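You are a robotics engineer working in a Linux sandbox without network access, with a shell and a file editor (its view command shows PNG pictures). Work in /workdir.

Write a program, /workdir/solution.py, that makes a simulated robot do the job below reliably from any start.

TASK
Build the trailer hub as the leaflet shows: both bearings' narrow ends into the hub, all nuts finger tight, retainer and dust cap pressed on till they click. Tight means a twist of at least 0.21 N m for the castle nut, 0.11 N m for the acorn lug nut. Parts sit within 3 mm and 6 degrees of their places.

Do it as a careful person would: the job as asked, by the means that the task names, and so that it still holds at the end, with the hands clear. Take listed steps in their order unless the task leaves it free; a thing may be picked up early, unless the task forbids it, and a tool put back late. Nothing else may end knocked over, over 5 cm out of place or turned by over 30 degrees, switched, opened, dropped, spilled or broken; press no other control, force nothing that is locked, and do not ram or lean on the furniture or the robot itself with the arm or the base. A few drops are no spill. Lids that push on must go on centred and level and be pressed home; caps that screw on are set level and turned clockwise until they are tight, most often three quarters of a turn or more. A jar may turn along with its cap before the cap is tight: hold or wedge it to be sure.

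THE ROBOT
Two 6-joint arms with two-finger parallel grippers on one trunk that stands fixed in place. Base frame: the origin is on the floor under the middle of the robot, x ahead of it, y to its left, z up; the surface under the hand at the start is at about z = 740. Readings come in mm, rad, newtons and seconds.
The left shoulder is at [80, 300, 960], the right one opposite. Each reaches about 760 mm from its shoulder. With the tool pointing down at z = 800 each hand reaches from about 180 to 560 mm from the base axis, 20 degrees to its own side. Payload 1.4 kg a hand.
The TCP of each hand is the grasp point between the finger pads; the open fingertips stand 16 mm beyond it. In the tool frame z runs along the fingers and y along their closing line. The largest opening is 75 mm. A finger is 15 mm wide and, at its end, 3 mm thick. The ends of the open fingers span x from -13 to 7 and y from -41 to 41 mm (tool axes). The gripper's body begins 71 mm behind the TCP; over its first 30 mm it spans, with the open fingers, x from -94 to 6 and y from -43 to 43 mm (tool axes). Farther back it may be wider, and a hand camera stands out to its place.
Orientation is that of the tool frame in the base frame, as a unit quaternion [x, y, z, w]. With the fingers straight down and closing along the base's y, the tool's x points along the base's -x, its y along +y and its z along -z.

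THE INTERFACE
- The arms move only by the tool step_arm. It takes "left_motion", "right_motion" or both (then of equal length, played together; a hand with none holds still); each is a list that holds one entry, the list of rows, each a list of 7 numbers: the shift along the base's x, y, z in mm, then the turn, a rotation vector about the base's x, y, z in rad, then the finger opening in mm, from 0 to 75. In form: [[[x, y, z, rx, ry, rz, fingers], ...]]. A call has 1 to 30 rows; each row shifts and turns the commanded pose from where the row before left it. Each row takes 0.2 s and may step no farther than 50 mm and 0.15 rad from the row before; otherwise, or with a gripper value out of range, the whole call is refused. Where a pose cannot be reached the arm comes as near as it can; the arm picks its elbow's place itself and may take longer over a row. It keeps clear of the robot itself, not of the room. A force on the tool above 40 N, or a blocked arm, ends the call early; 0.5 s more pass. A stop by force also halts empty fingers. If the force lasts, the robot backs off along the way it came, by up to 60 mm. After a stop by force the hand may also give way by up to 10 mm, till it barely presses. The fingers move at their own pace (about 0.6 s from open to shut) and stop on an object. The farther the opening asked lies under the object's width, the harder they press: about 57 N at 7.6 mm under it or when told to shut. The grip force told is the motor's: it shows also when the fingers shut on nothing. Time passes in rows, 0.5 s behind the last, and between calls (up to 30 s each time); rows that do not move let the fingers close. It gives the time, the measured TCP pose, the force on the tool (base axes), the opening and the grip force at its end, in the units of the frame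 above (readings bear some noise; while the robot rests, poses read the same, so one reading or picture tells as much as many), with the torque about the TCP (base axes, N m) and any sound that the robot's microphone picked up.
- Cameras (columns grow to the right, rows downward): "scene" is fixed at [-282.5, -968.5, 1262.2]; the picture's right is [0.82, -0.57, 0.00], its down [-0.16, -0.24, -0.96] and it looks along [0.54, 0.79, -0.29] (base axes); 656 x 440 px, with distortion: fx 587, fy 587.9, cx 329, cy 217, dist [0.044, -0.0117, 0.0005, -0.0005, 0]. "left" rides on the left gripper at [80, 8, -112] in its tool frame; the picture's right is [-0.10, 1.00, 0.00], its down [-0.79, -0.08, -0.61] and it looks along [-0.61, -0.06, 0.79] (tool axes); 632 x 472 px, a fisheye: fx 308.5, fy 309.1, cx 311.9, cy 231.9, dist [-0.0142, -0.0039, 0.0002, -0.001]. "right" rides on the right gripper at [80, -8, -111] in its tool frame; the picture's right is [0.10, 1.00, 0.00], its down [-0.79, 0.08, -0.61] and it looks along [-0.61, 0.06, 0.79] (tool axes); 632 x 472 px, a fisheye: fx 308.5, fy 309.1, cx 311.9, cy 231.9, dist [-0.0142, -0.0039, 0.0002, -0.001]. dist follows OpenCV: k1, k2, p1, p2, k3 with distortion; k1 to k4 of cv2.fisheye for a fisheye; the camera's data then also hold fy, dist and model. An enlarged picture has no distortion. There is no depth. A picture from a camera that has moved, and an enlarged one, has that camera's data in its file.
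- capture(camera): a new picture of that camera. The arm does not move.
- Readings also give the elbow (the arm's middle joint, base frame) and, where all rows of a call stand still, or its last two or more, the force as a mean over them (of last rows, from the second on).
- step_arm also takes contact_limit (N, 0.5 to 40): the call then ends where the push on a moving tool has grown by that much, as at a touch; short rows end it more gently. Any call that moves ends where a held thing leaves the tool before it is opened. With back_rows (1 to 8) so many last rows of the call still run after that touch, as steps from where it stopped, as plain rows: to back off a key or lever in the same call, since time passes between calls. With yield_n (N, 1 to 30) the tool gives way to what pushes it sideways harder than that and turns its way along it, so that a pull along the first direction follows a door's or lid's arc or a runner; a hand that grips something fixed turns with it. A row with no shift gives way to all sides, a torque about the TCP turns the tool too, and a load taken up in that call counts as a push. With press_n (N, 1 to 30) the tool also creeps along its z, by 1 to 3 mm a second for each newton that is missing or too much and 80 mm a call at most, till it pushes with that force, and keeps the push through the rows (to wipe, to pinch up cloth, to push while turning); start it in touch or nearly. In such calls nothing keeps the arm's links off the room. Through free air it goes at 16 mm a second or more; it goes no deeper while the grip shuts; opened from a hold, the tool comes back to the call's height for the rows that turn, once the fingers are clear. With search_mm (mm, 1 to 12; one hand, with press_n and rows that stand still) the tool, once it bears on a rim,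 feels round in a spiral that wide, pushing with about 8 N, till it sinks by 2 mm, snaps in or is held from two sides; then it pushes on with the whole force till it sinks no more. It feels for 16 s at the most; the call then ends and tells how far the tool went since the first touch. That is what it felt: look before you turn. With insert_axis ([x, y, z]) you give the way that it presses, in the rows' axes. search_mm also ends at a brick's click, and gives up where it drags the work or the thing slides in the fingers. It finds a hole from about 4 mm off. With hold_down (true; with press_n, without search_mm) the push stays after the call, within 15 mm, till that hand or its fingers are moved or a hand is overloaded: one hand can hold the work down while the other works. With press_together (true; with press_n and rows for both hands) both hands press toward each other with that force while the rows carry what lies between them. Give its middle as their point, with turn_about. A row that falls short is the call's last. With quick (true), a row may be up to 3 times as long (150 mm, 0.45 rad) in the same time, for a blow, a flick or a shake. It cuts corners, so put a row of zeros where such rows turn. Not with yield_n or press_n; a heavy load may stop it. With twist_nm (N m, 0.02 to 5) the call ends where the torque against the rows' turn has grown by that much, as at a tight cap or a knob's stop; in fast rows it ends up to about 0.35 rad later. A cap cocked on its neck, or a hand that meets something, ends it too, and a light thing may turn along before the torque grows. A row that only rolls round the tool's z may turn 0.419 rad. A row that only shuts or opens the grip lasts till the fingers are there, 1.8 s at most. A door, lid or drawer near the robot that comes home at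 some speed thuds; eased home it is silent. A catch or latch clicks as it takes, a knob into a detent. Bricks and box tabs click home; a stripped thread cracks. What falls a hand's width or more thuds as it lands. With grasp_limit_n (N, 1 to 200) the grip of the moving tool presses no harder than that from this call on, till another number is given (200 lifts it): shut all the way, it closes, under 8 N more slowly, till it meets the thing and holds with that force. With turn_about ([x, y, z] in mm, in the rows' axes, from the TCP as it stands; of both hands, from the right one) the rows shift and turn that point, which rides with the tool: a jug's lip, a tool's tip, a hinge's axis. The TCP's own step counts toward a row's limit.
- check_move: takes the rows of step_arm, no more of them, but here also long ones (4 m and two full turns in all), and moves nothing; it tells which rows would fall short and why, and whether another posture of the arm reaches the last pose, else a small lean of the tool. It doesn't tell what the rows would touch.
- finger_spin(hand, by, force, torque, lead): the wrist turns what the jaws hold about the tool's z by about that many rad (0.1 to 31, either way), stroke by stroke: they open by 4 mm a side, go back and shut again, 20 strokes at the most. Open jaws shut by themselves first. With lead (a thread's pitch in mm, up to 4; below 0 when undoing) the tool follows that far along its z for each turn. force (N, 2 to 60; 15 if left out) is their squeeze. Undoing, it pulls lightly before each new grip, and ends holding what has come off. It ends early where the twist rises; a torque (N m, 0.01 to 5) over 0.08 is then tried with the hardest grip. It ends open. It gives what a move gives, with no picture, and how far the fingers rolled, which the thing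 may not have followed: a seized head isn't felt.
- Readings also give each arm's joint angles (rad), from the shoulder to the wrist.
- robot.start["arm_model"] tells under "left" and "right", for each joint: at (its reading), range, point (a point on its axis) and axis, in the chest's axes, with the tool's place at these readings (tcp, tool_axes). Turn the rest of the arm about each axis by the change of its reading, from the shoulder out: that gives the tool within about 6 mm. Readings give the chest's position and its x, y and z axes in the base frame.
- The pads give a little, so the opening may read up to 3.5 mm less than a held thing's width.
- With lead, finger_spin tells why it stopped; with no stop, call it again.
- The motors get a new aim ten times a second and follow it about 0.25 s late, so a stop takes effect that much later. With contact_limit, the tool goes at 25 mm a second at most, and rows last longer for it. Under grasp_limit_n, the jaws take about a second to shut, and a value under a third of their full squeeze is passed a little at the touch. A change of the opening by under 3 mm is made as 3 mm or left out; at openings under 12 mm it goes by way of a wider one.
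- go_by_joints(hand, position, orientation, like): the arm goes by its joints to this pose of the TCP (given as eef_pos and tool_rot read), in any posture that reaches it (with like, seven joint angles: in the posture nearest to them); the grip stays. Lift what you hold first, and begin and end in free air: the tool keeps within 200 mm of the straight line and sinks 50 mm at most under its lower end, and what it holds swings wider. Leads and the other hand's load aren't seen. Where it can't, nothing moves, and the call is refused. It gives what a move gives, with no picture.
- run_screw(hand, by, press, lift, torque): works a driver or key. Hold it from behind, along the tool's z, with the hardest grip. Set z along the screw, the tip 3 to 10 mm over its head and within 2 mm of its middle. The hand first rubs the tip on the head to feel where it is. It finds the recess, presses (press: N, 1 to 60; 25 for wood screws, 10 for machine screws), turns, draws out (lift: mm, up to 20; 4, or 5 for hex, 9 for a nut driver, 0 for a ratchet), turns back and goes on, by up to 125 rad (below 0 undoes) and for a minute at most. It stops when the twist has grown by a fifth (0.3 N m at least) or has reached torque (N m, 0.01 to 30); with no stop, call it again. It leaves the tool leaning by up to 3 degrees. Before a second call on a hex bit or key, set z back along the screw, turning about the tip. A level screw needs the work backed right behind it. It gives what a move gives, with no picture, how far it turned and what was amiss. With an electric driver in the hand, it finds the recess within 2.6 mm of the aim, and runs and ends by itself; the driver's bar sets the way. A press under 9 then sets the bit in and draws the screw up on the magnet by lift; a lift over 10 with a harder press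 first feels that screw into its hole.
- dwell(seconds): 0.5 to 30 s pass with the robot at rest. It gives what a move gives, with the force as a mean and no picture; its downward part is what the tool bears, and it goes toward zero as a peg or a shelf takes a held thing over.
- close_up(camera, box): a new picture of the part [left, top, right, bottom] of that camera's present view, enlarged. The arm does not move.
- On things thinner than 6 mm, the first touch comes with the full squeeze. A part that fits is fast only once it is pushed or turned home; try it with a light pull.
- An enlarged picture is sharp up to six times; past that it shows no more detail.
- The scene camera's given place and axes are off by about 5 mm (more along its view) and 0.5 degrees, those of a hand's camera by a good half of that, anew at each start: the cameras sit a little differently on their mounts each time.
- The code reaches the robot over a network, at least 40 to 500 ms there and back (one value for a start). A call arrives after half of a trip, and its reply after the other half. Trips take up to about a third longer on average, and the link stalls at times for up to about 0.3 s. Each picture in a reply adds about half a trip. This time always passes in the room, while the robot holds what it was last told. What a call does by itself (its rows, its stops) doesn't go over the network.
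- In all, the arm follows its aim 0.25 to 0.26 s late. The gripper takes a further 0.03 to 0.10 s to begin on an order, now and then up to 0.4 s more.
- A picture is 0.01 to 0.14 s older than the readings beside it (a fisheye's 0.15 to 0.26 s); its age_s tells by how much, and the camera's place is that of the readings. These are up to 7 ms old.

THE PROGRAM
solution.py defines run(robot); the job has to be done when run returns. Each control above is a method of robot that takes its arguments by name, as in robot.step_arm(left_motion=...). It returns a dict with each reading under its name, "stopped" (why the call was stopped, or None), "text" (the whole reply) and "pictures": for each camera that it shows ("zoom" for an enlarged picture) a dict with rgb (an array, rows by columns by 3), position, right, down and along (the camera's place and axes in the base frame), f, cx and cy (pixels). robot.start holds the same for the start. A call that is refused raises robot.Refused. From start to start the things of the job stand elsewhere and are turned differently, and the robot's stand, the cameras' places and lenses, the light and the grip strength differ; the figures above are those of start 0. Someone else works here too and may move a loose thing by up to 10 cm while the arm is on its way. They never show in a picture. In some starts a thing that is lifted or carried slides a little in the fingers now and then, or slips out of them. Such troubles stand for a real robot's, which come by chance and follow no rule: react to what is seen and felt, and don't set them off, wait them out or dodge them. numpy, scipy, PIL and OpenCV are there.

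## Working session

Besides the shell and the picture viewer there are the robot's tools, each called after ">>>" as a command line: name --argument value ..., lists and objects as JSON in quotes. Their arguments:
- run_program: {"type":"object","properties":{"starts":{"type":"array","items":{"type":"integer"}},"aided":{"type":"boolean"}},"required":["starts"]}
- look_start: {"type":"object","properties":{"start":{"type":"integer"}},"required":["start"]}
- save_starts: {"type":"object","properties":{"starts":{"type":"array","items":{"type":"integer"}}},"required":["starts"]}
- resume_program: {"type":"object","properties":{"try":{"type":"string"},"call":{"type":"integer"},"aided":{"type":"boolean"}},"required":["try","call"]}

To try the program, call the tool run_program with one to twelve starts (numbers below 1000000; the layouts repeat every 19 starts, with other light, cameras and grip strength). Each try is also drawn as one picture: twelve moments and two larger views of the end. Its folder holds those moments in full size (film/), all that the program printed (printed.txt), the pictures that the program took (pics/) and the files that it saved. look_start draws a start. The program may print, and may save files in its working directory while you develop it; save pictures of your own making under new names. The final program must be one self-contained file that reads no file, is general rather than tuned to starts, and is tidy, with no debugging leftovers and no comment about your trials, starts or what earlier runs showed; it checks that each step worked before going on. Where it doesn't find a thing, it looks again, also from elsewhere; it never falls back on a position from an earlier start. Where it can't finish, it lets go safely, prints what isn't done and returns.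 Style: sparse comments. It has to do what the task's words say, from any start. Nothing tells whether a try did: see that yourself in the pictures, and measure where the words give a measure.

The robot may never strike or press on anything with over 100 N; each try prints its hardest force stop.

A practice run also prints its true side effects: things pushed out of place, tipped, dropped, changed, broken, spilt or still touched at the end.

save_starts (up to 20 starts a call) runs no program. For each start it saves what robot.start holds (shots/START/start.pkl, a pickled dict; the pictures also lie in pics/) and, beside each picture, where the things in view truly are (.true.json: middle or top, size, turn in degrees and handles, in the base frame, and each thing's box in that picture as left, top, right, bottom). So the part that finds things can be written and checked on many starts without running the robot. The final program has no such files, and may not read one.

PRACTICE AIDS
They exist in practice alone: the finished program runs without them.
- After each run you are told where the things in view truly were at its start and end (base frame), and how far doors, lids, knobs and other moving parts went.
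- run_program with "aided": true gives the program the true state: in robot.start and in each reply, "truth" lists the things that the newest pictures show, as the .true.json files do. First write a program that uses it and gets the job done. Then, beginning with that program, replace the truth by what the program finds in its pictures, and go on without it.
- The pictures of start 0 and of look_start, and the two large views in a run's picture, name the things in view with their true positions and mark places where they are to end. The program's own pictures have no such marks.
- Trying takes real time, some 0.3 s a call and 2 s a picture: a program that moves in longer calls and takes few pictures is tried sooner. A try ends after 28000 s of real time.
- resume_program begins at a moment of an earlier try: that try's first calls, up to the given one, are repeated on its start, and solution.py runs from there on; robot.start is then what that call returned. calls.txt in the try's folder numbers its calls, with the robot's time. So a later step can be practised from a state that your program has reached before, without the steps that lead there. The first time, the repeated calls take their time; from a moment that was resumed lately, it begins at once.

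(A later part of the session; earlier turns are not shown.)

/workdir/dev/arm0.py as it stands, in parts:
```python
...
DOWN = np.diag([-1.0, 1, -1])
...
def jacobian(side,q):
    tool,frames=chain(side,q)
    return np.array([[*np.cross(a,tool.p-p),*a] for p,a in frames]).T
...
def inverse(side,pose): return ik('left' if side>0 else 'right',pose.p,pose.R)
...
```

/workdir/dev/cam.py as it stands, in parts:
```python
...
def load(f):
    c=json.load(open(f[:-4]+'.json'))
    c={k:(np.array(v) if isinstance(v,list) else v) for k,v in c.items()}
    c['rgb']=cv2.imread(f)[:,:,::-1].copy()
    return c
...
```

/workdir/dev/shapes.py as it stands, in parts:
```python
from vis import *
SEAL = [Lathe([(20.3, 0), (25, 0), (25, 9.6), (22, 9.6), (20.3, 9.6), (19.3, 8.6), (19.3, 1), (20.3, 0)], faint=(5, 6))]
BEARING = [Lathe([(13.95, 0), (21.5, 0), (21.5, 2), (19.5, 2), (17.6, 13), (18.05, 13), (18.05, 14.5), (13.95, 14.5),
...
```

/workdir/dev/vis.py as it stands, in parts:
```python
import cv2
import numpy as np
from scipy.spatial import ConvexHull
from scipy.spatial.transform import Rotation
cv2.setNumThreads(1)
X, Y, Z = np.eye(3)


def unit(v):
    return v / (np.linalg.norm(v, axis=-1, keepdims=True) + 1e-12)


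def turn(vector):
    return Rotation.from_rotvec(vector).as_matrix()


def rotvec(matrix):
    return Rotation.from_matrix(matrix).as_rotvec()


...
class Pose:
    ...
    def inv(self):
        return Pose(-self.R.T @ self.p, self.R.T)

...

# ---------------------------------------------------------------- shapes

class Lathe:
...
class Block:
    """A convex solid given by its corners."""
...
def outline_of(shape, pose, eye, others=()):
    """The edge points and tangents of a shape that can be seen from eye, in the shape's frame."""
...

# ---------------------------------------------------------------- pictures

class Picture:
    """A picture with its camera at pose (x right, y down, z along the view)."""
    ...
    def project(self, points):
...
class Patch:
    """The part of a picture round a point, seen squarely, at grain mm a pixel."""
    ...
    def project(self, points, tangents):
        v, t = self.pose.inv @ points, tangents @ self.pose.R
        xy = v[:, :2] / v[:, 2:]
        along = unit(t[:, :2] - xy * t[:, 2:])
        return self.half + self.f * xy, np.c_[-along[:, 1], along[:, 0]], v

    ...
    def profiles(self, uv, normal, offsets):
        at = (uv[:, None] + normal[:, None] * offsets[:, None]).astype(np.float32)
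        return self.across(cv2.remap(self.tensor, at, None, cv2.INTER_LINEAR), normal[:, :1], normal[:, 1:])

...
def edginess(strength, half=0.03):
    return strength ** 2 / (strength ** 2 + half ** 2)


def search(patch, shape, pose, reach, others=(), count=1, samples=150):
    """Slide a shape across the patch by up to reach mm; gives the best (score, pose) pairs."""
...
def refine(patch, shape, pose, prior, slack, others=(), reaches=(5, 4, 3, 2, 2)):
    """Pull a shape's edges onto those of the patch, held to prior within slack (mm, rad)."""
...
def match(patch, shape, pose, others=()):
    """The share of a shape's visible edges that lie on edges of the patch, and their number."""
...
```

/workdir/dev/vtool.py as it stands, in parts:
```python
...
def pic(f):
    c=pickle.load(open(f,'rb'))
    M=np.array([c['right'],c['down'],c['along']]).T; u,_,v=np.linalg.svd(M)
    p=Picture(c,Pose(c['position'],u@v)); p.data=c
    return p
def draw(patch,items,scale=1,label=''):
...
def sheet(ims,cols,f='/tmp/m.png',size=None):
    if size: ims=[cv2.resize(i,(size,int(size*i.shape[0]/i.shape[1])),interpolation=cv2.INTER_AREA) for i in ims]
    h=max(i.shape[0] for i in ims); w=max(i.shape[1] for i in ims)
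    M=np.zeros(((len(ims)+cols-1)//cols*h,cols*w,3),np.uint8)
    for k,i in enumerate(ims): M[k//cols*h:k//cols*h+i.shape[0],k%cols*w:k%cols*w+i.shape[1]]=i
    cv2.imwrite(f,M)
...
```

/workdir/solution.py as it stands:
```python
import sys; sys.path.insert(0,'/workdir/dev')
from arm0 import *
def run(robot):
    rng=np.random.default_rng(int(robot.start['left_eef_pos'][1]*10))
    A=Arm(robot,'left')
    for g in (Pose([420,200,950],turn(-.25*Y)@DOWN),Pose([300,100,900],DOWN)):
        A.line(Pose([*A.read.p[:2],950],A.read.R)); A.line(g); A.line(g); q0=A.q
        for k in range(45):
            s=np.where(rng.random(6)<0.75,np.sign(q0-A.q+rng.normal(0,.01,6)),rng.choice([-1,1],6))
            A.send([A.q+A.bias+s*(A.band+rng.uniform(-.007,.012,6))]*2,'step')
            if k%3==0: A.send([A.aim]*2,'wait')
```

View /tmp/m.png

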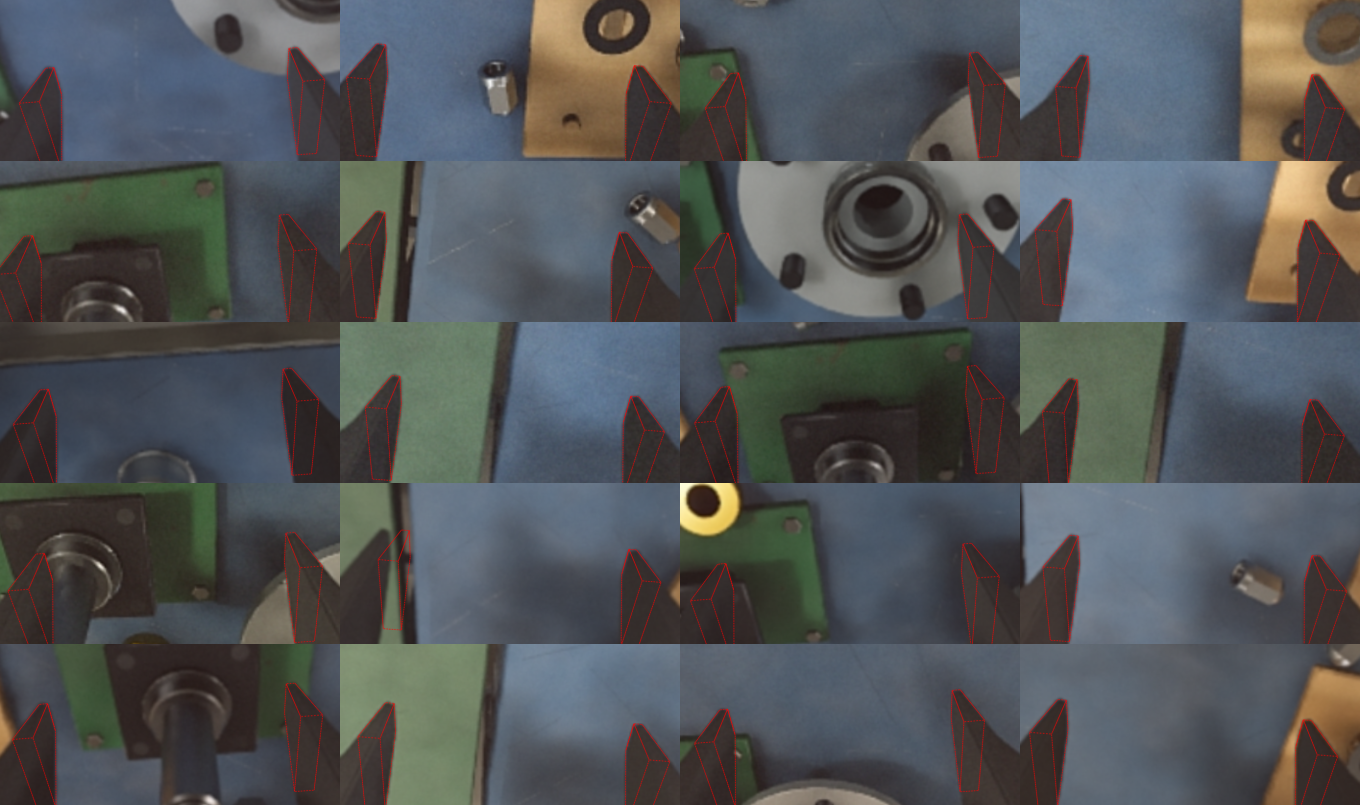

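```bash
cd /workdir && cat > /tmp/b.py <<'E'
import sys; sys.path.insert(0,'/workdir/dev')
from vtool import *
from scipy.optimize import minimize
def make(w=75,xa=-4.5,y0=0.0,y1=2.6,xb=-21,y2=0.0,y3=5.8):
    return [Block([(x,s*(w/2+y),z) for z,xs,ys in ((16,(xa,6),(y0,y1)),(-4,(xb,6),(y2,y3))) for x in xs for y in ys],step=0.8) for s in (1,-1)]
V=[]
for n in (39,41,43,45):
    P=pic('runs/006_start0/s%03d_fing.pkl'%n); T=Pose(P.data['tcp'],P.data['R']); P.pose=T.inv@P.pose
    pa=Patch(P,np.array([0,0,5.]),52,0.15); w=P.data['w']; V.append((pa,w,P))
cam=V[0][2].pose
def cost(x,smooth):
    tot=0
    for pa,w,P in V:
        sh=make(w,-4.5,*x[3:]); pose=Pose(x[:3])
        p,t=outline_of(sh,pose,pa.pose.p); uv,n,_=pa.project(pose@p,t)
        o=np.arange(-8,8.1,.5); g=edginess(pa.profiles(uv,n,o),0.05)
        tot+=(g*np.exp(-.5*(o/smooth)**2)).sum()/smooth
    return -tot
pa,w,P=V[1]
p=max((search(pa,make(w),Pose(unit(cam.p)*k),8,samples=400)[0] for k in np.arange(-12,12.1,1.)),key=lambda a:a[0])[1]; print(p.p)
x=np.r_[p.p,0,2.6,-21,0,5.8]
for sm in (3,1.2):
    x=minimize(cost,x,args=(sm,),method='Powell',options=dict(xtol=.02,ftol=1e-4,maxfev=500)).x; print(x)
for pa,w,P in V:
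    print(w,refine(pa,make(w,-4.5,*x[3:]),Pose(x[:3]),Pose(),(4,0.002)).p)
sheet([draw(pa,[(make(w,-4.5,*x[3:]),Pose(x[:3]))],1)[200:480] for pa,w,P in V],2)
E
python3 /tmp/b.py
```

```text
[ 5.88 -0.13 -5.66]
[  5.68  -0.12  -6.43  -0.06   2.88 -23.75   0.     6.27]
[  5.75  -0.16  -6.58  -0.15   2.87 -24.53   0.24   6.35]
75.0 [ 5.83 -0.14 -6.39]
50.0 [ 5.81 -0.15 -6.75]
25.1 [ 5.73 -0.21 -6.64]
0.0 [ 2.74  0.03 -1.37]
```

View /tmp/m.png

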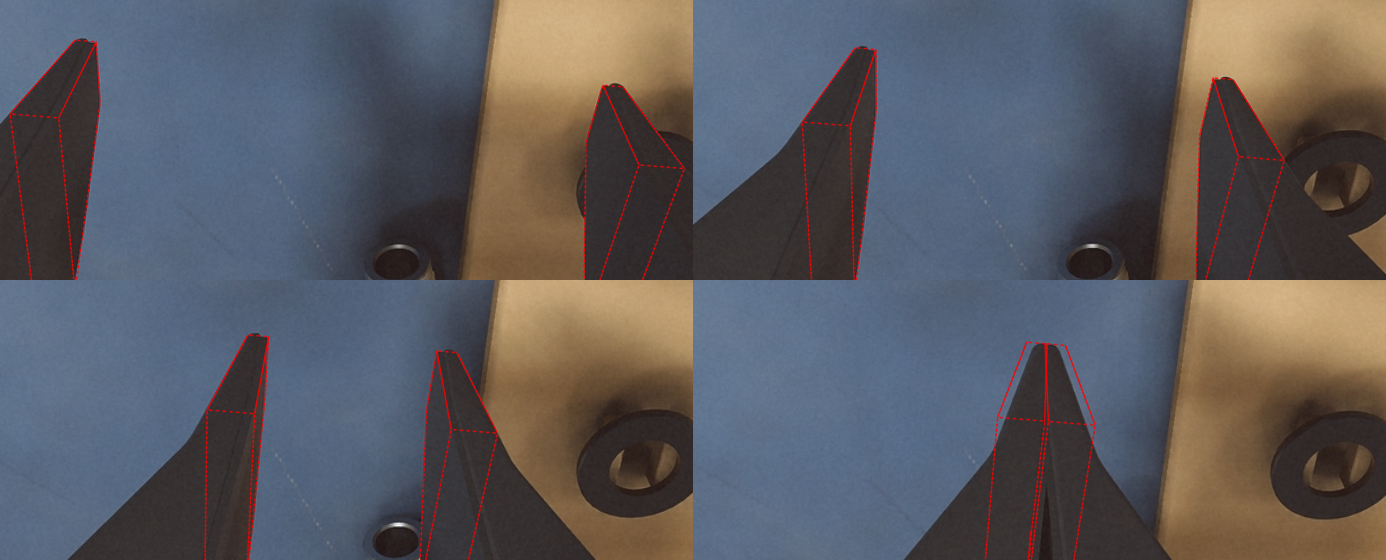

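```bash
cd /workdir
cat > /tmp/a.py <<'E'
import sys,json,glob; sys.path.insert(0,'/workdir/dev')
import os; os.chdir('/tmp')
from arm0 import *
from kin import ik
os.chdir('/workdir')
TR={}
for s in range(19):
    d=pickle.load(open(f'shots/{s}/start.pkl','rb'))
    T={}
    for f in glob.glob(f'shots/{s}/pics/*.true.json'):
        for t in json.load(open(f))['things']: T[(t['name'],*t['centre'])]=t
    TR[s]=list(T.values()); out=[]
    for t in TR[s]:
        if t['name'] in('leaflet',): leaf=t
        if not any(k in t['name'] for k in ('nut','bearing','seal','washer','dust','wheel hub')): continue
        c=np.array(t['centre']); best=None
        for lean in range(0,61,5):
            for side in (1,-1):
                az=np.arctan2(c[1]-300*side,c[0]-60); R=turn(az*Z)@turn(-np.radians(lean)*Y)@DOWN
                q=inverse(side,Pose(c+[0,0,25]-R@[1,0,11],R))
                if q is not None and q[2]>0.45 and best is None: best=lean
        if best>25: out.append((t['name'].split()[-2][:3]+t['name'].split()[-1][:4],int(c[0]),int(c[1]),best))
    print(s,d['chest position'][2],min(t['foot_top_z'][0] for t in TR[s] if 'wheel hub' in t['name'] or 'leaf' in t['name']),leaf['centre'][:2],leaf['size'],leaf['yaw'],out)
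pickle.dump(TR,open('dev/truth.pkl','wb'))
print(d['pictures']['left']['right'],d['pictures']['left']['position'])
E
python3 /tmp/a.py
```

```text
0 959.8 740.0 [753.0, 110.0] [420.0, 193.0, 265.0] -104.0 []
1 959.9 740.0 [787.0, 252.0] [420.0, 193.0, 265.0] -89.0 [('lugnut', 609, 16, 35), ('lugnut', 649, -147, 30)]
2 960.0 740.0 [707.0, 279.0] [420.0, 193.0, 265.0] -93.0 []
3 960.1 740.0 [756.0, 216.0] [420.0, 193.0, 265.0] -89.0 []
4 960.0 740.0 [756.0, 216.0] [420.0, 193.0, 265.0] -89.0 [('hubbear', 665, 105, 35), ('lugnut', 646, -22, 40)]
5 960.1 740.0 [812.0, 326.0] [420.0, 193.0, 265.0] -95.0 []
6 960.1 740.0 [766.0, 227.0] [420.0, 193.0, 265.0] -95.0 []
7 960.0 740.0 [791.0, 115.0] [420.0, 193.0, 265.0] -100.0 []
8 960.2 740.0 [768.0, 305.0] [420.0, 193.0, 265.0] -100.0 []
9 960.2 740.0 [768.0, 305.0] [420.0, 193.0, 265.0] -100.0 [('nutreta', 679, -275, 35), ('lugnut', 675, 19, 45)]
10 959.8 740.0 [736.0, 155.0] [420.0, 193.0, 265.0] -97.0 []
11 959.9 740.0 [719.0, 46.0] [420.0, 193.0, 265.0] -88.0 []
12 960.0 740.0 [782.0, 93.0] [420.0, 193.0, 265.0] -96.0 []
13 960.0 740.0 [756.0, 85.0] [420.0, 193.0, 265.0] -79.0 []
14 960.0 740.0 [761.0, 214.0] [420.0, 193.0, 265.0] -90.0 []
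15 960.0 740.0 [767.0, 77.0] [420.0, 193.0, 265.0] -80.0 []
16 960.0 740.0 [781.0, 81.0] [420.0, 193.0, 265.0] -89.0 [('lugnut', 638, 32, 35)]
17 959.8 740.0 [818.0, 177.0] [420.0, 193.0, 265.0] -82.0 []
18 960.0 740.0 [731.0, 217.0] [420.0, 193.0, 265.0] -87.0 []
[ 0.1   0.99 -0.01] [315.8 309.6 994. ]
```

```bash
cd /tmp && python3 - <<'E'
import sys; sys.path.insert(0,'/workdir/dev')
from arm0 import *
for s in (0,1):
    R=pickle.load(open(f'/workdir/runs/008_start{s}/right.pkl','rb'))
    for r in R:
        if r['tag'].startswith('press') and int(r['tag'][5:])<760:
            tau=jacobian(-1,r['q']).T@np.r_[r['F']/1e3,r['T']]
            print(r['tag'],tau,((r['aim']-r['q'])*1e3).round(0),r['T'])
print(R[-4]['text'][-600:])
print(R[-5]['stopped'])
E
```

```text
press759 [ 0.25 -0.29 -0.17  0.05 -0.13  0.01] [ -7.  21.   7. -12.   9.  -1.] [0.01 0.03 0.02]
press755 [-0.01  0.51  1.05  0.57  0.05  0.02] [ -7.  21. -23. -14. -11.  -1.] [-0.05  0.04  0.02]
press751 [-0.02 -1.48 -0.63  0.37  0.16 -0.05] [ -7.  32.  15. -20.   8.   7.] [0.02 0.05 0.04]
press747 [ 0.12 -2.49 -1.43  0.27  0.1   0.1 ] [ -7.  44.  17. -35. -11. -12.] [-0.02  0.05 -0.08]
press743 [-0.07 -3.34 -1.66  0.62  0.31  0.03] [ -7.  58.  18. -49. -11. -12.] [ 0.03  0.11 -0.04]
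press739 [ 0.26 -4.32 -1.95  0.91  0.18  0.07] [ -7.  69.  22. -66.  -0. -10.] [ 0.02  0.08 -0.02]
press735 [ 0.13 -5.27 -2.2   1.26  0.37  0.04] [ -7.  78.  28. -89.  -0. -10.] [0.01 0.09 0.  ]
press759 [ 0.13 -0.32 -0.21  0.05 -0.12  0.03] [ -3.  19.   9. -16.  -0.  -1.] [ 0.07  0.01 -0.01]
press755 [-0.04  0.03  1.07  0.88  0.05  0.02] [  3.  14. -13. -26.  -0.   9.] [0.02 0.03 0.03]
press751 [ 0.27 -2.53 -1.86 -0.04  0.04 -0.05] [ -2.  27.  24. -41.  -2.  -5.] [0.02 0.01 0.05]
press747 [-0.1  -3.13 -1.92  0.28  0.26  0.01] [  3.  41.  26. -56. -11. -12.] [ 0.04  0.04 -0.04]
press743 [ 0.22 -3.59 -1.58  0.88  0.1   0.1 ] [ -3.  53.  27. -72.   6. -12.] [ 0.08  0.11 -0.05]
press739 [ 0.06 -4.42 -1.46  1.43  0.3   0.12] [ -3.  67.  27. -87. -13. -12.] [ 0.03  0.09 -0.06]
press735 [ 0.24 -5.44 -2.15  1.49  0.27  0.11] [   3.   81.   30. -103.  -13.  -12.] [ 0.05  0.13 -0.04]
ngles: [0.002, 0.464, 0.0, 1.635, 1.037, 1.573, -0.01]
left_elbow: [197.9, 299.8, 1196.2]
right_eef_pos: [279.1, -419.4, 756.4]
right_tool_rot: [-0.002, 1.0, -0.001, 0.001]
right_ft_force: [0.0, 0.8, 0.6]
right_mean force: [-0.24, 0.59, 1.28]
right_ft_torque: [0.02, -0.01, 0.05]
right_gripper_width: 0.0
right_gripper_force: 39.7
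right_joint angles: [-0.424, 0.452, 0.0, 2.278, 0.408, 1.573, -0.428]
right_elbow: [183.0, -356.1, 1196.8]
right joints allow a turn about the tool's z of: [2.618, -1.571]
chest position: [0.1, 0.1, 959.9]
chest axes: [[1.0, 0.0, 0.0], [0.0, 1.0, 0.0], [0.0, 0.0, 1.0]]
stopped in row 10 (right hand): the force on the tool changed by as much as was asked; the commanded pose now lies on the row's line, as far along as the tool got
```

```bash
cd /workdir && mkdir -p src && python3 - <<'E'
s=open('dev/vis.py').read()
head,rest=s.split("# ---------------------------------------------------------------- shapes\n")
shapes,pics=rest.split("# ---------------------------------------------------------------- pictures\n")
head=head.replace("import cv2\nimport numpy as np\n",'"""Builds the trailer hub on its spindle with two arms and their hand cameras."""\nimport itertools\nimport math\n\nimport cv2\nimport numpy as np\nfrom scipy.optimize import least_squares\n')
head=head.replace("X, Y, Z = np.eye(3)\n","X, Y, Z = np.eye(3)\nDEGREE = np.pi / 180\nTABLE = 740.0\nfrom devtools import log, trace  #dev\n")
open('src/1_geometry.py','w').write(head)
m=open('dev/shapes.py').read().replace("from vis import *\n","")
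m+='''

def fingers(opening):
    tip = [(x, y, 16) for x in (-4.5, 6.3) for y in (-0.1, 2.87)]
    root = [(x, y, -4) for x in (-24, 6.3) for y in (0.2, 6.35)]
    rest = [(x, y, -70) for x in (-80, 6.3) for y in (1.5, 20)]
    return [Block([(x, side * (opening / 2 + y), z) for x, y, z in corners], step=0.8, drawn=drawn)
            for side in (1, -1) for corners, drawn in ((tip + root, True), (root + rest, False))]


'''
open('src/2_shapes.py','w').write("# ---------------------------------------------------------------- shapes\n"+shapes+m)
open('src/3_pictures.py','w').write("# ---------------------------------------------------------------- pictures\n"+pics+'''

def locate(picture, kind, guesses, reach, slack, others=(), tries=3):
    """The pose near one of the guesses at which a kind of thing best fits the picture, and how well."""
    middle = kind.middle * Z
    coarse = Patch(picture, guesses[0] @ middle, kind.span + reach + 4, 2.4 * kind.grain)
    hits = [(score, pose, guess) for guess in guesses
            for score, pose in search(coarse, kind.shape, guess, reach, others, count=2)]
    best, fine = (None, 0.0), None
    for _, pose, guess in sorted(hits, key=lambda hit: -hit[0])[:tries]:
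        prior = Pose(pose.p, guess.R)
        pose = refine(coarse, kind.shape, pose, prior, slack, others, (4, 3, 2, 2))
        if fine is None or np.linalg.norm(pose.p - anchor) > 4:
            fine, anchor = Patch(picture, pose @ middle, kind.span + 8, kind.grain), pose.p
        pose = refine(fine, kind.shape, pose, prior, slack, others, (4, 3, 2))
        score = match(fine, kind.shape, pose, others)[0]
        if score > best[1]:
            best = pose, score
            shown = fine  #dev
    if best[0] is not None: trace(kind.name, shown, [(kind.shape, best[0], others)], best[1])  #dev
    return best


''')
E
cat > dev/devtools.py <<'E'
import numpy as np, cv2, os, pickle, time
np.set_printoptions(precision=2, suppress=True, linewidth=220)
class D: n=0; on=True; clock=lambda: 0; sink=None; raw=0; keep=True
def fmt(a): return '%.2f'%a if isinstance(a,(float,np.floating)) else a
def log(*a):
    if D.on:
        with open('log.txt','a') as f: print('%6.1f'%D.clock(),*map(fmt,a),file=f)
def overlay(patch,items,label='',size=340):
    import lib
    scale=size/patch.rgb.shape[0]
    im=cv2.resize(patch.rgb[:,:,::-1].copy(),(size,size),interpolation=cv2.INTER_CUBIC if scale>1 else cv2.INTER_AREA)
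    im=(255*(im/255.)**0.75).astype(np.uint8)
    for it in items:
        shape,pose=it[:2]; others=it[2] if len(it)>2 else ()
        P,T=lib.outline_of(shape,pose,patch.pose.p,others)
        if not len(P): continue
        uv,n,_=patch.project(pose@P,T@pose.R.T)
        for (u,v),(a,b) in zip((uv+.5)*scale-.5,n):
            cv2.line(im,(int((u-b)*16),int((v+a)*16)),(int((u+b)*16),int((v-a)*16)),(0,0,255),1,cv2.LINE_AA,4)
    cv2.putText(im,label,(3,14),0,0.45,(0,255,255),1)
    return im
def trace(name,patch,items,score=0):
    if not D.on and D.sink is None: return
    D.n+=1
    im=overlay(patch,items,'%d %s %.2f t%.0f'%(D.n,name,score,D.clock()))
    if D.sink is not None: D.sink.append(im)
    else:
        os.makedirs('tr',exist_ok=True); cv2.imwrite('tr/%03d_%s.jpg'%(D.n,name.replace(' ','')),im)
def keep(obj):
    if D.on and D.keep:
        os.makedirs('raw',exist_ok=True); D.raw+=1; pickle.dump(obj,open('raw/%03d.pkl'%D.raw,'wb'))
def sheet(ims,cols,f='/tmp/m.png',size=None):
    if size: ims=[cv2.resize(i,(size,int(size*i.shape[0]/i.shape[1])),interpolation=cv2.INTER_AREA) for i in ims]
    h=max(i.shape[0] for i in ims); w=max(i.shape[1] for i in ims)
    M=np.zeros(((len(ims)+cols-1)//cols*h,cols*w,3),np.uint8)
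    for k,i in enumerate(ims): M[k//cols*h:k//cols*h+i.shape[0],k%cols*w:k%cols*w+i.shape[1]]=i
    cv2.imwrite(f,M)
E
cat > src/4_arm.py <<'E'
# ---------------------------------------------------------------- arms

DOWN = np.diag([-1.0, 1, -1])
PINCH = np.array([1.0, 0, 11])
LOWEST = np.array([-2.58, -1.53, 0.04, -1.53, 0.04, -2.05])
HIGHEST = np.array([3.01, 2.05, 3.05, 1.53, 3.10, 2.05])
STIFFNESS = np.array([75, 75, 75, 20, 10, 10])
FRICTION = np.array([6, 21, 18, 13, 11.5, 12]) / 1000
LINKS = np.array([[0, 0, 0], [20, 0, 0], [0, 0, 264], [245, 0, 60], [74, 0, 0], [0, 0, 0]])
AXES = (2, 1, 1, 1, 2, 0)


class Trouble(Exception):
    """A step did not go as meant and has to be taken up anew."""


def about(axis, a):
    R, i, j = np.zeros(np.shape(a) + (3, 3)), (axis + 1) % 3, (axis + 2) % 3
    R[..., axis, axis], R[..., j, i], R[..., i, j] = 1, np.sin(a), -np.sin(a)
    R[..., i, i] = R[..., j, j] = np.cos(a)
    return R


def shoulder(side):
    return np.array([60, 300 * side, 960.0])


def senses(side):
    return np.array([-side, 1, 1, 1, side, -side])


def frames(side, q):
    """The place and axes of each joint and, last, of the tool; q may hold many postures."""
    turns = (q - np.array([0, 0, 1, 0, 1, 0]) * np.pi / 2) * senses(side)
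    chain = [(shoulder(side), np.eye(3))]
    for k, (link, axis) in enumerate(zip(LINKS, AXES)):
        p, R = chain[-1]
        chain.append((p + R @ link, R @ about(axis, turns[..., k])))
    p, R = chain[-1]
    return chain[1:] + [(p + R @ [166.3, 0, -44], R @ about(1, np.pi / 2))]


def forward(side, q):
    return Pose(*frames(side, q)[-1])


def jacobian(side, q, point):
    joints = frames(side, q)[:6]
    axes = np.array([R[:, axis] * sense for (_, R), axis, sense in zip(joints, AXES, senses(side))])
    return np.hstack([np.cross(axes, point - np.array([p for p, _ in joints])), axes]).T


def inverse(side, pose):
    """The joint angles for a tool pose; out of reach, the elbow's angle falls below its range."""
    w = pose @ [-44, 0, -166.3] - shoulder(side)
    yaw = math.atan2(w[1], w[0])
    M = about(2, -yaw) @ pose.R @ about(1, -np.pi / 2)
    pitch = math.atan2(-M[2, 0], M[0, 0])
    x, z = math.hypot(w[0], w[1]) - 20 - 74 * math.cos(pitch), w[2] + 74 * math.sin(pitch)
    forearm = math.hypot(245, 60)
    cos = (x * x + z * z - 264 ** 2 - forearm ** 2) / (2 * 264 * forearm)
    bend = math.acos(max(cos, -1)) if cos < 1 else -math.acosh(cos)
    lift = math.atan2(x, z) - math.atan2(forearm * math.sin(bend), 264 + forearm * math.cos(bend))
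    elbow = bend + math.atan2(60, 245)
    return np.array([-side * yaw, lift, elbow, pitch - lift - elbow + np.pi / 2,
                     side * math.asin(np.clip(M[1, 0], -1, 1)) + np.pi / 2, -side * math.atan2(-M[1, 2], M[1, 1])])


def ease(q):
    """How far a posture is from the joints' stops, the stretched elbow and the folded wrist."""
    low, high = np.maximum(LOWEST, [-9, -9, 0.42, -9, 0.3, -9]), np.minimum(HIGHEST, [9, 9, 9, 9, 2.84, 9])
    return np.minimum(q - low, high - q).min(-1)


def tool_axes(heading, lean):
    """Pointing down and, by lean, out toward heading; the camera stays behind."""
    return about(2, heading) @ about(1, -lean) @ DOWN


def between(a, b, step=25.0):
    d, r = b.p - a.p, rotvec(b.R @ a.R.T)
    n = int(max(np.linalg.norm(d) / step, np.linalg.norm(r) / 0.12)) + 1
    return [Pose(a.p + t * d, turn(t * r) @ a.R) for t in np.arange(1, n + 1) / n]


def camera_of(data):
    u, _, v = np.linalg.svd(np.array([data["right"], data["down"], data["along"]]).T)
    return Pose(data["position"], u @ v)


class Hand:
    """One arm with its gripper and camera. Its aims lead the joints by as much as friction holds them back."""

    def __init__(self, robot, name):
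        self.robot, self.name, self.side = robot, name, 1 if name == "left" else -1
        self.reply, self.lens = robot.start, robot.start["pictures"][name]
        self.offsets, self.bias = np.zeros(6), np.array([0, -2, -3, 0, 0, 0]) / 1000
        self.mount = forward(self.side, self.read).inv @ camera_of(self.lens)
        self.aim, self.adrift = self.read, True
        self.opening, self.held, self.hold = 75.0, None, None

    @property
    def read(self):
        return np.delete(self.reply[self.name + "_joint angles"], 2)

    @property
    def q(self):
        return self.read + self.offsets

    @property
    def pose(self):
        return forward(self.side, self.q)

    @property
    def width(self):
        return self.reply[self.name + "_gripper_width"]

    @property
    def force(self):
        return np.array(self.reply[self.name + "_ft_force"])

    def call(self, control, **arguments):
        self.reply = getattr(self.robot, control)(**arguments)
        return self.reply

    def send(self, aims, **options):
        rows, a = [], forward(self.side, self.aim)
        for aim in aims:
            b = forward(self.side, aim)
            d, r = b.p - a.p, rotvec(b.R @ a.R.T)
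            n = int(max(np.linalg.norm(d) / 49, np.linalg.norm(r) / 0.148)) + 1
            rows += [[*(d / n).tolist(), *(r / n).tolist(), float(self.opening)]] * n
            a = b
        for k in range(0, len(rows), 30):
            self.call("step_arm", **{self.name + "_motion": [rows[k:k + 30]]}, **options)
            if self.reply["stopped"]:
                self.aim, self.adrift = self.read, True
                raise Trouble(self.reply["stopped"])
        self.aim = np.array(aims[-1])

    def anchor(self):
        """In free air, make the commanded pose known again."""
        if self.adrift:
            aim = self.read + self.bias
            pose = forward(self.side, aim)
            self.call("go_by_joints", hand=self.name, position=pose.p.tolist(),
                      orientation=Rotation.from_matrix(pose.R).as_quat().tolist(), like=np.insert(aim, 2, 0).tolist())
            self.aim, self.adrift = aim, False

    def follow(self, postures, rest=1, **options):
        last, way, aims = self.q, np.zeros(6), []
        for q in postures:
            moves = abs(q - last) > 0.0015
            way, last = np.where(moves, np.sign(q - last), way), np.where(moves, q, last)
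            aims.append(np.clip(q - self.offsets + self.bias + way * FRICTION, LOWEST, HIGHEST))
        self.send(aims + aims[-1:] * rest, **options)

    def line(self, goal, step=25.0, **options):
        postures = [inverse(self.side, pose) for pose in between(self.pose, goal, step)]
        if ease(np.array(postures)).min() < -0.1:
            raise Trouble("out of reach")
        self.follow(postures, **options)

    def settle(self, goal, point=PINCH, weights=(1, 1, 0.5), rounds=5):
        """Trim the pose with as few joints as will do, for each that moves stops a little astray."""
        scale = np.array([*weights, 45, 45, 25])
        for _ in range(rounds):
            pose = self.pose
            miss = scale * np.r_[goal @ point - pose @ point, rotvec(goal.R @ pose.R.T)]
            J = scale[:, None] * jacobian(self.side, self.q, pose @ point)
            best = (miss @ miss - 0.15, np.zeros(6))
            for used in itertools.product((0, 1), repeat=6):
                step = np.linalg.lstsq(J * used, miss, rcond=None)[0]
                scatter = (J * used * (0.0013 + 0.08 * abs(step))) ** 2
                best = min(best, (((miss - J @ step) ** 2).sum() + scatter.sum(), step), key=lambda b: b[0])
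            step = best[1]
            log('   settle', miss, step * 1e3)  #dev
            if abs(step).max() < 1e-6:
                return
            before = self.read
            self.send([before + step + self.bias + FRICTION * np.tanh(step / 0.002)] * 2)
            self.bias += np.where(abs(step) > 0.002, 0.5 * (before + step - self.read), 0)

    def push(self, force, point=PINCH, rest=2, toward=None):
        """Bear on something with a force, at the present pose or on the way to another."""
        q = self.q if toward is None else inverse(self.side, toward)
        J = jacobian(self.side, q, forward(self.side, q) @ point)
        give = np.linalg.solve(J, np.r_[unit(force), 0, 0, 0])
        lead = J[:3].T @ force / 1000 / STIFFNESS + FRICTION * np.tanh(give / 0.0007)
        self.send([q - self.offsets + self.bias + lead] * rest)

    def relax(self):
        self.send([self.read + self.bias])

    def grip(self, opening, squeeze=200):
        self.opening = float(np.clip(opening, 0, 75))
        self.send([self.aim] * 3, grasp_limit_n=squeeze)

    @property
    def eye(self):
        return self.pose @ self.mount

    def look(self, *spots):
        """A picture: the whole view, or enlarged to take in the spots (point, radius)."""
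        if spots:
            view, corners = Picture(self.lens, self.eye), []
            for point, radius in spots:
                half = view.f[0] * radius / np.linalg.norm(point - view.pose.p)
                corners += [view.project(point) + half, view.project(point) - half]
            size = np.array(view.rgb.shape[1::-1])
            low = np.clip(np.min(corners, 0), 0, size - 60)
            box = [*low, *np.clip(np.max(corners, 0), low + 60, size)]
            data = self.call("close_up", camera=self.name, box=[int(b) for b in box])["pictures"]["zoom"]
        else:
            data = self.call("capture", camera=self.name)["pictures"][self.name]
        import devtools; devtools.keep(dict(data=data, side=self.side, read=self.read, offsets=self.offsets, mount=(self.mount.p, self.mount.R), width=self.width, truth=self.reply.get('truth'), t=self.reply['time_s']))  #dev
        return Picture(data, self.eye)


E
cat > build.py <<'E'
import sys,glob,re
src=''.join(open(f).read() for f in sorted(glob.glob('/workdir/src/*.py')))
open('/workdir/dev/lib.py','w').write(src)
if len(sys.argv)>1 and sys.argv[1]=='final':
    out=''.join(l for l in src.splitlines(True) if not l.rstrip().endswith('#dev'))
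    open('/workdir/solution.py','w').write(out.rstrip()+'\n')
elif len(sys.argv)>1:
    import shutil,time,os
    d='/workdir/dev/snap/%d'%time.time(); os.makedirs(d,exist_ok=True); open(d+'/lib.py','w').write(src)
    open('/workdir/solution.py','w').write("import sys; sys.path[:0]=['%s','/workdir/dev']\nfrom lib import *\nfrom devtools import *\n"%d+open(sys.argv[1]).read())
E
```

```text
(no output)
```

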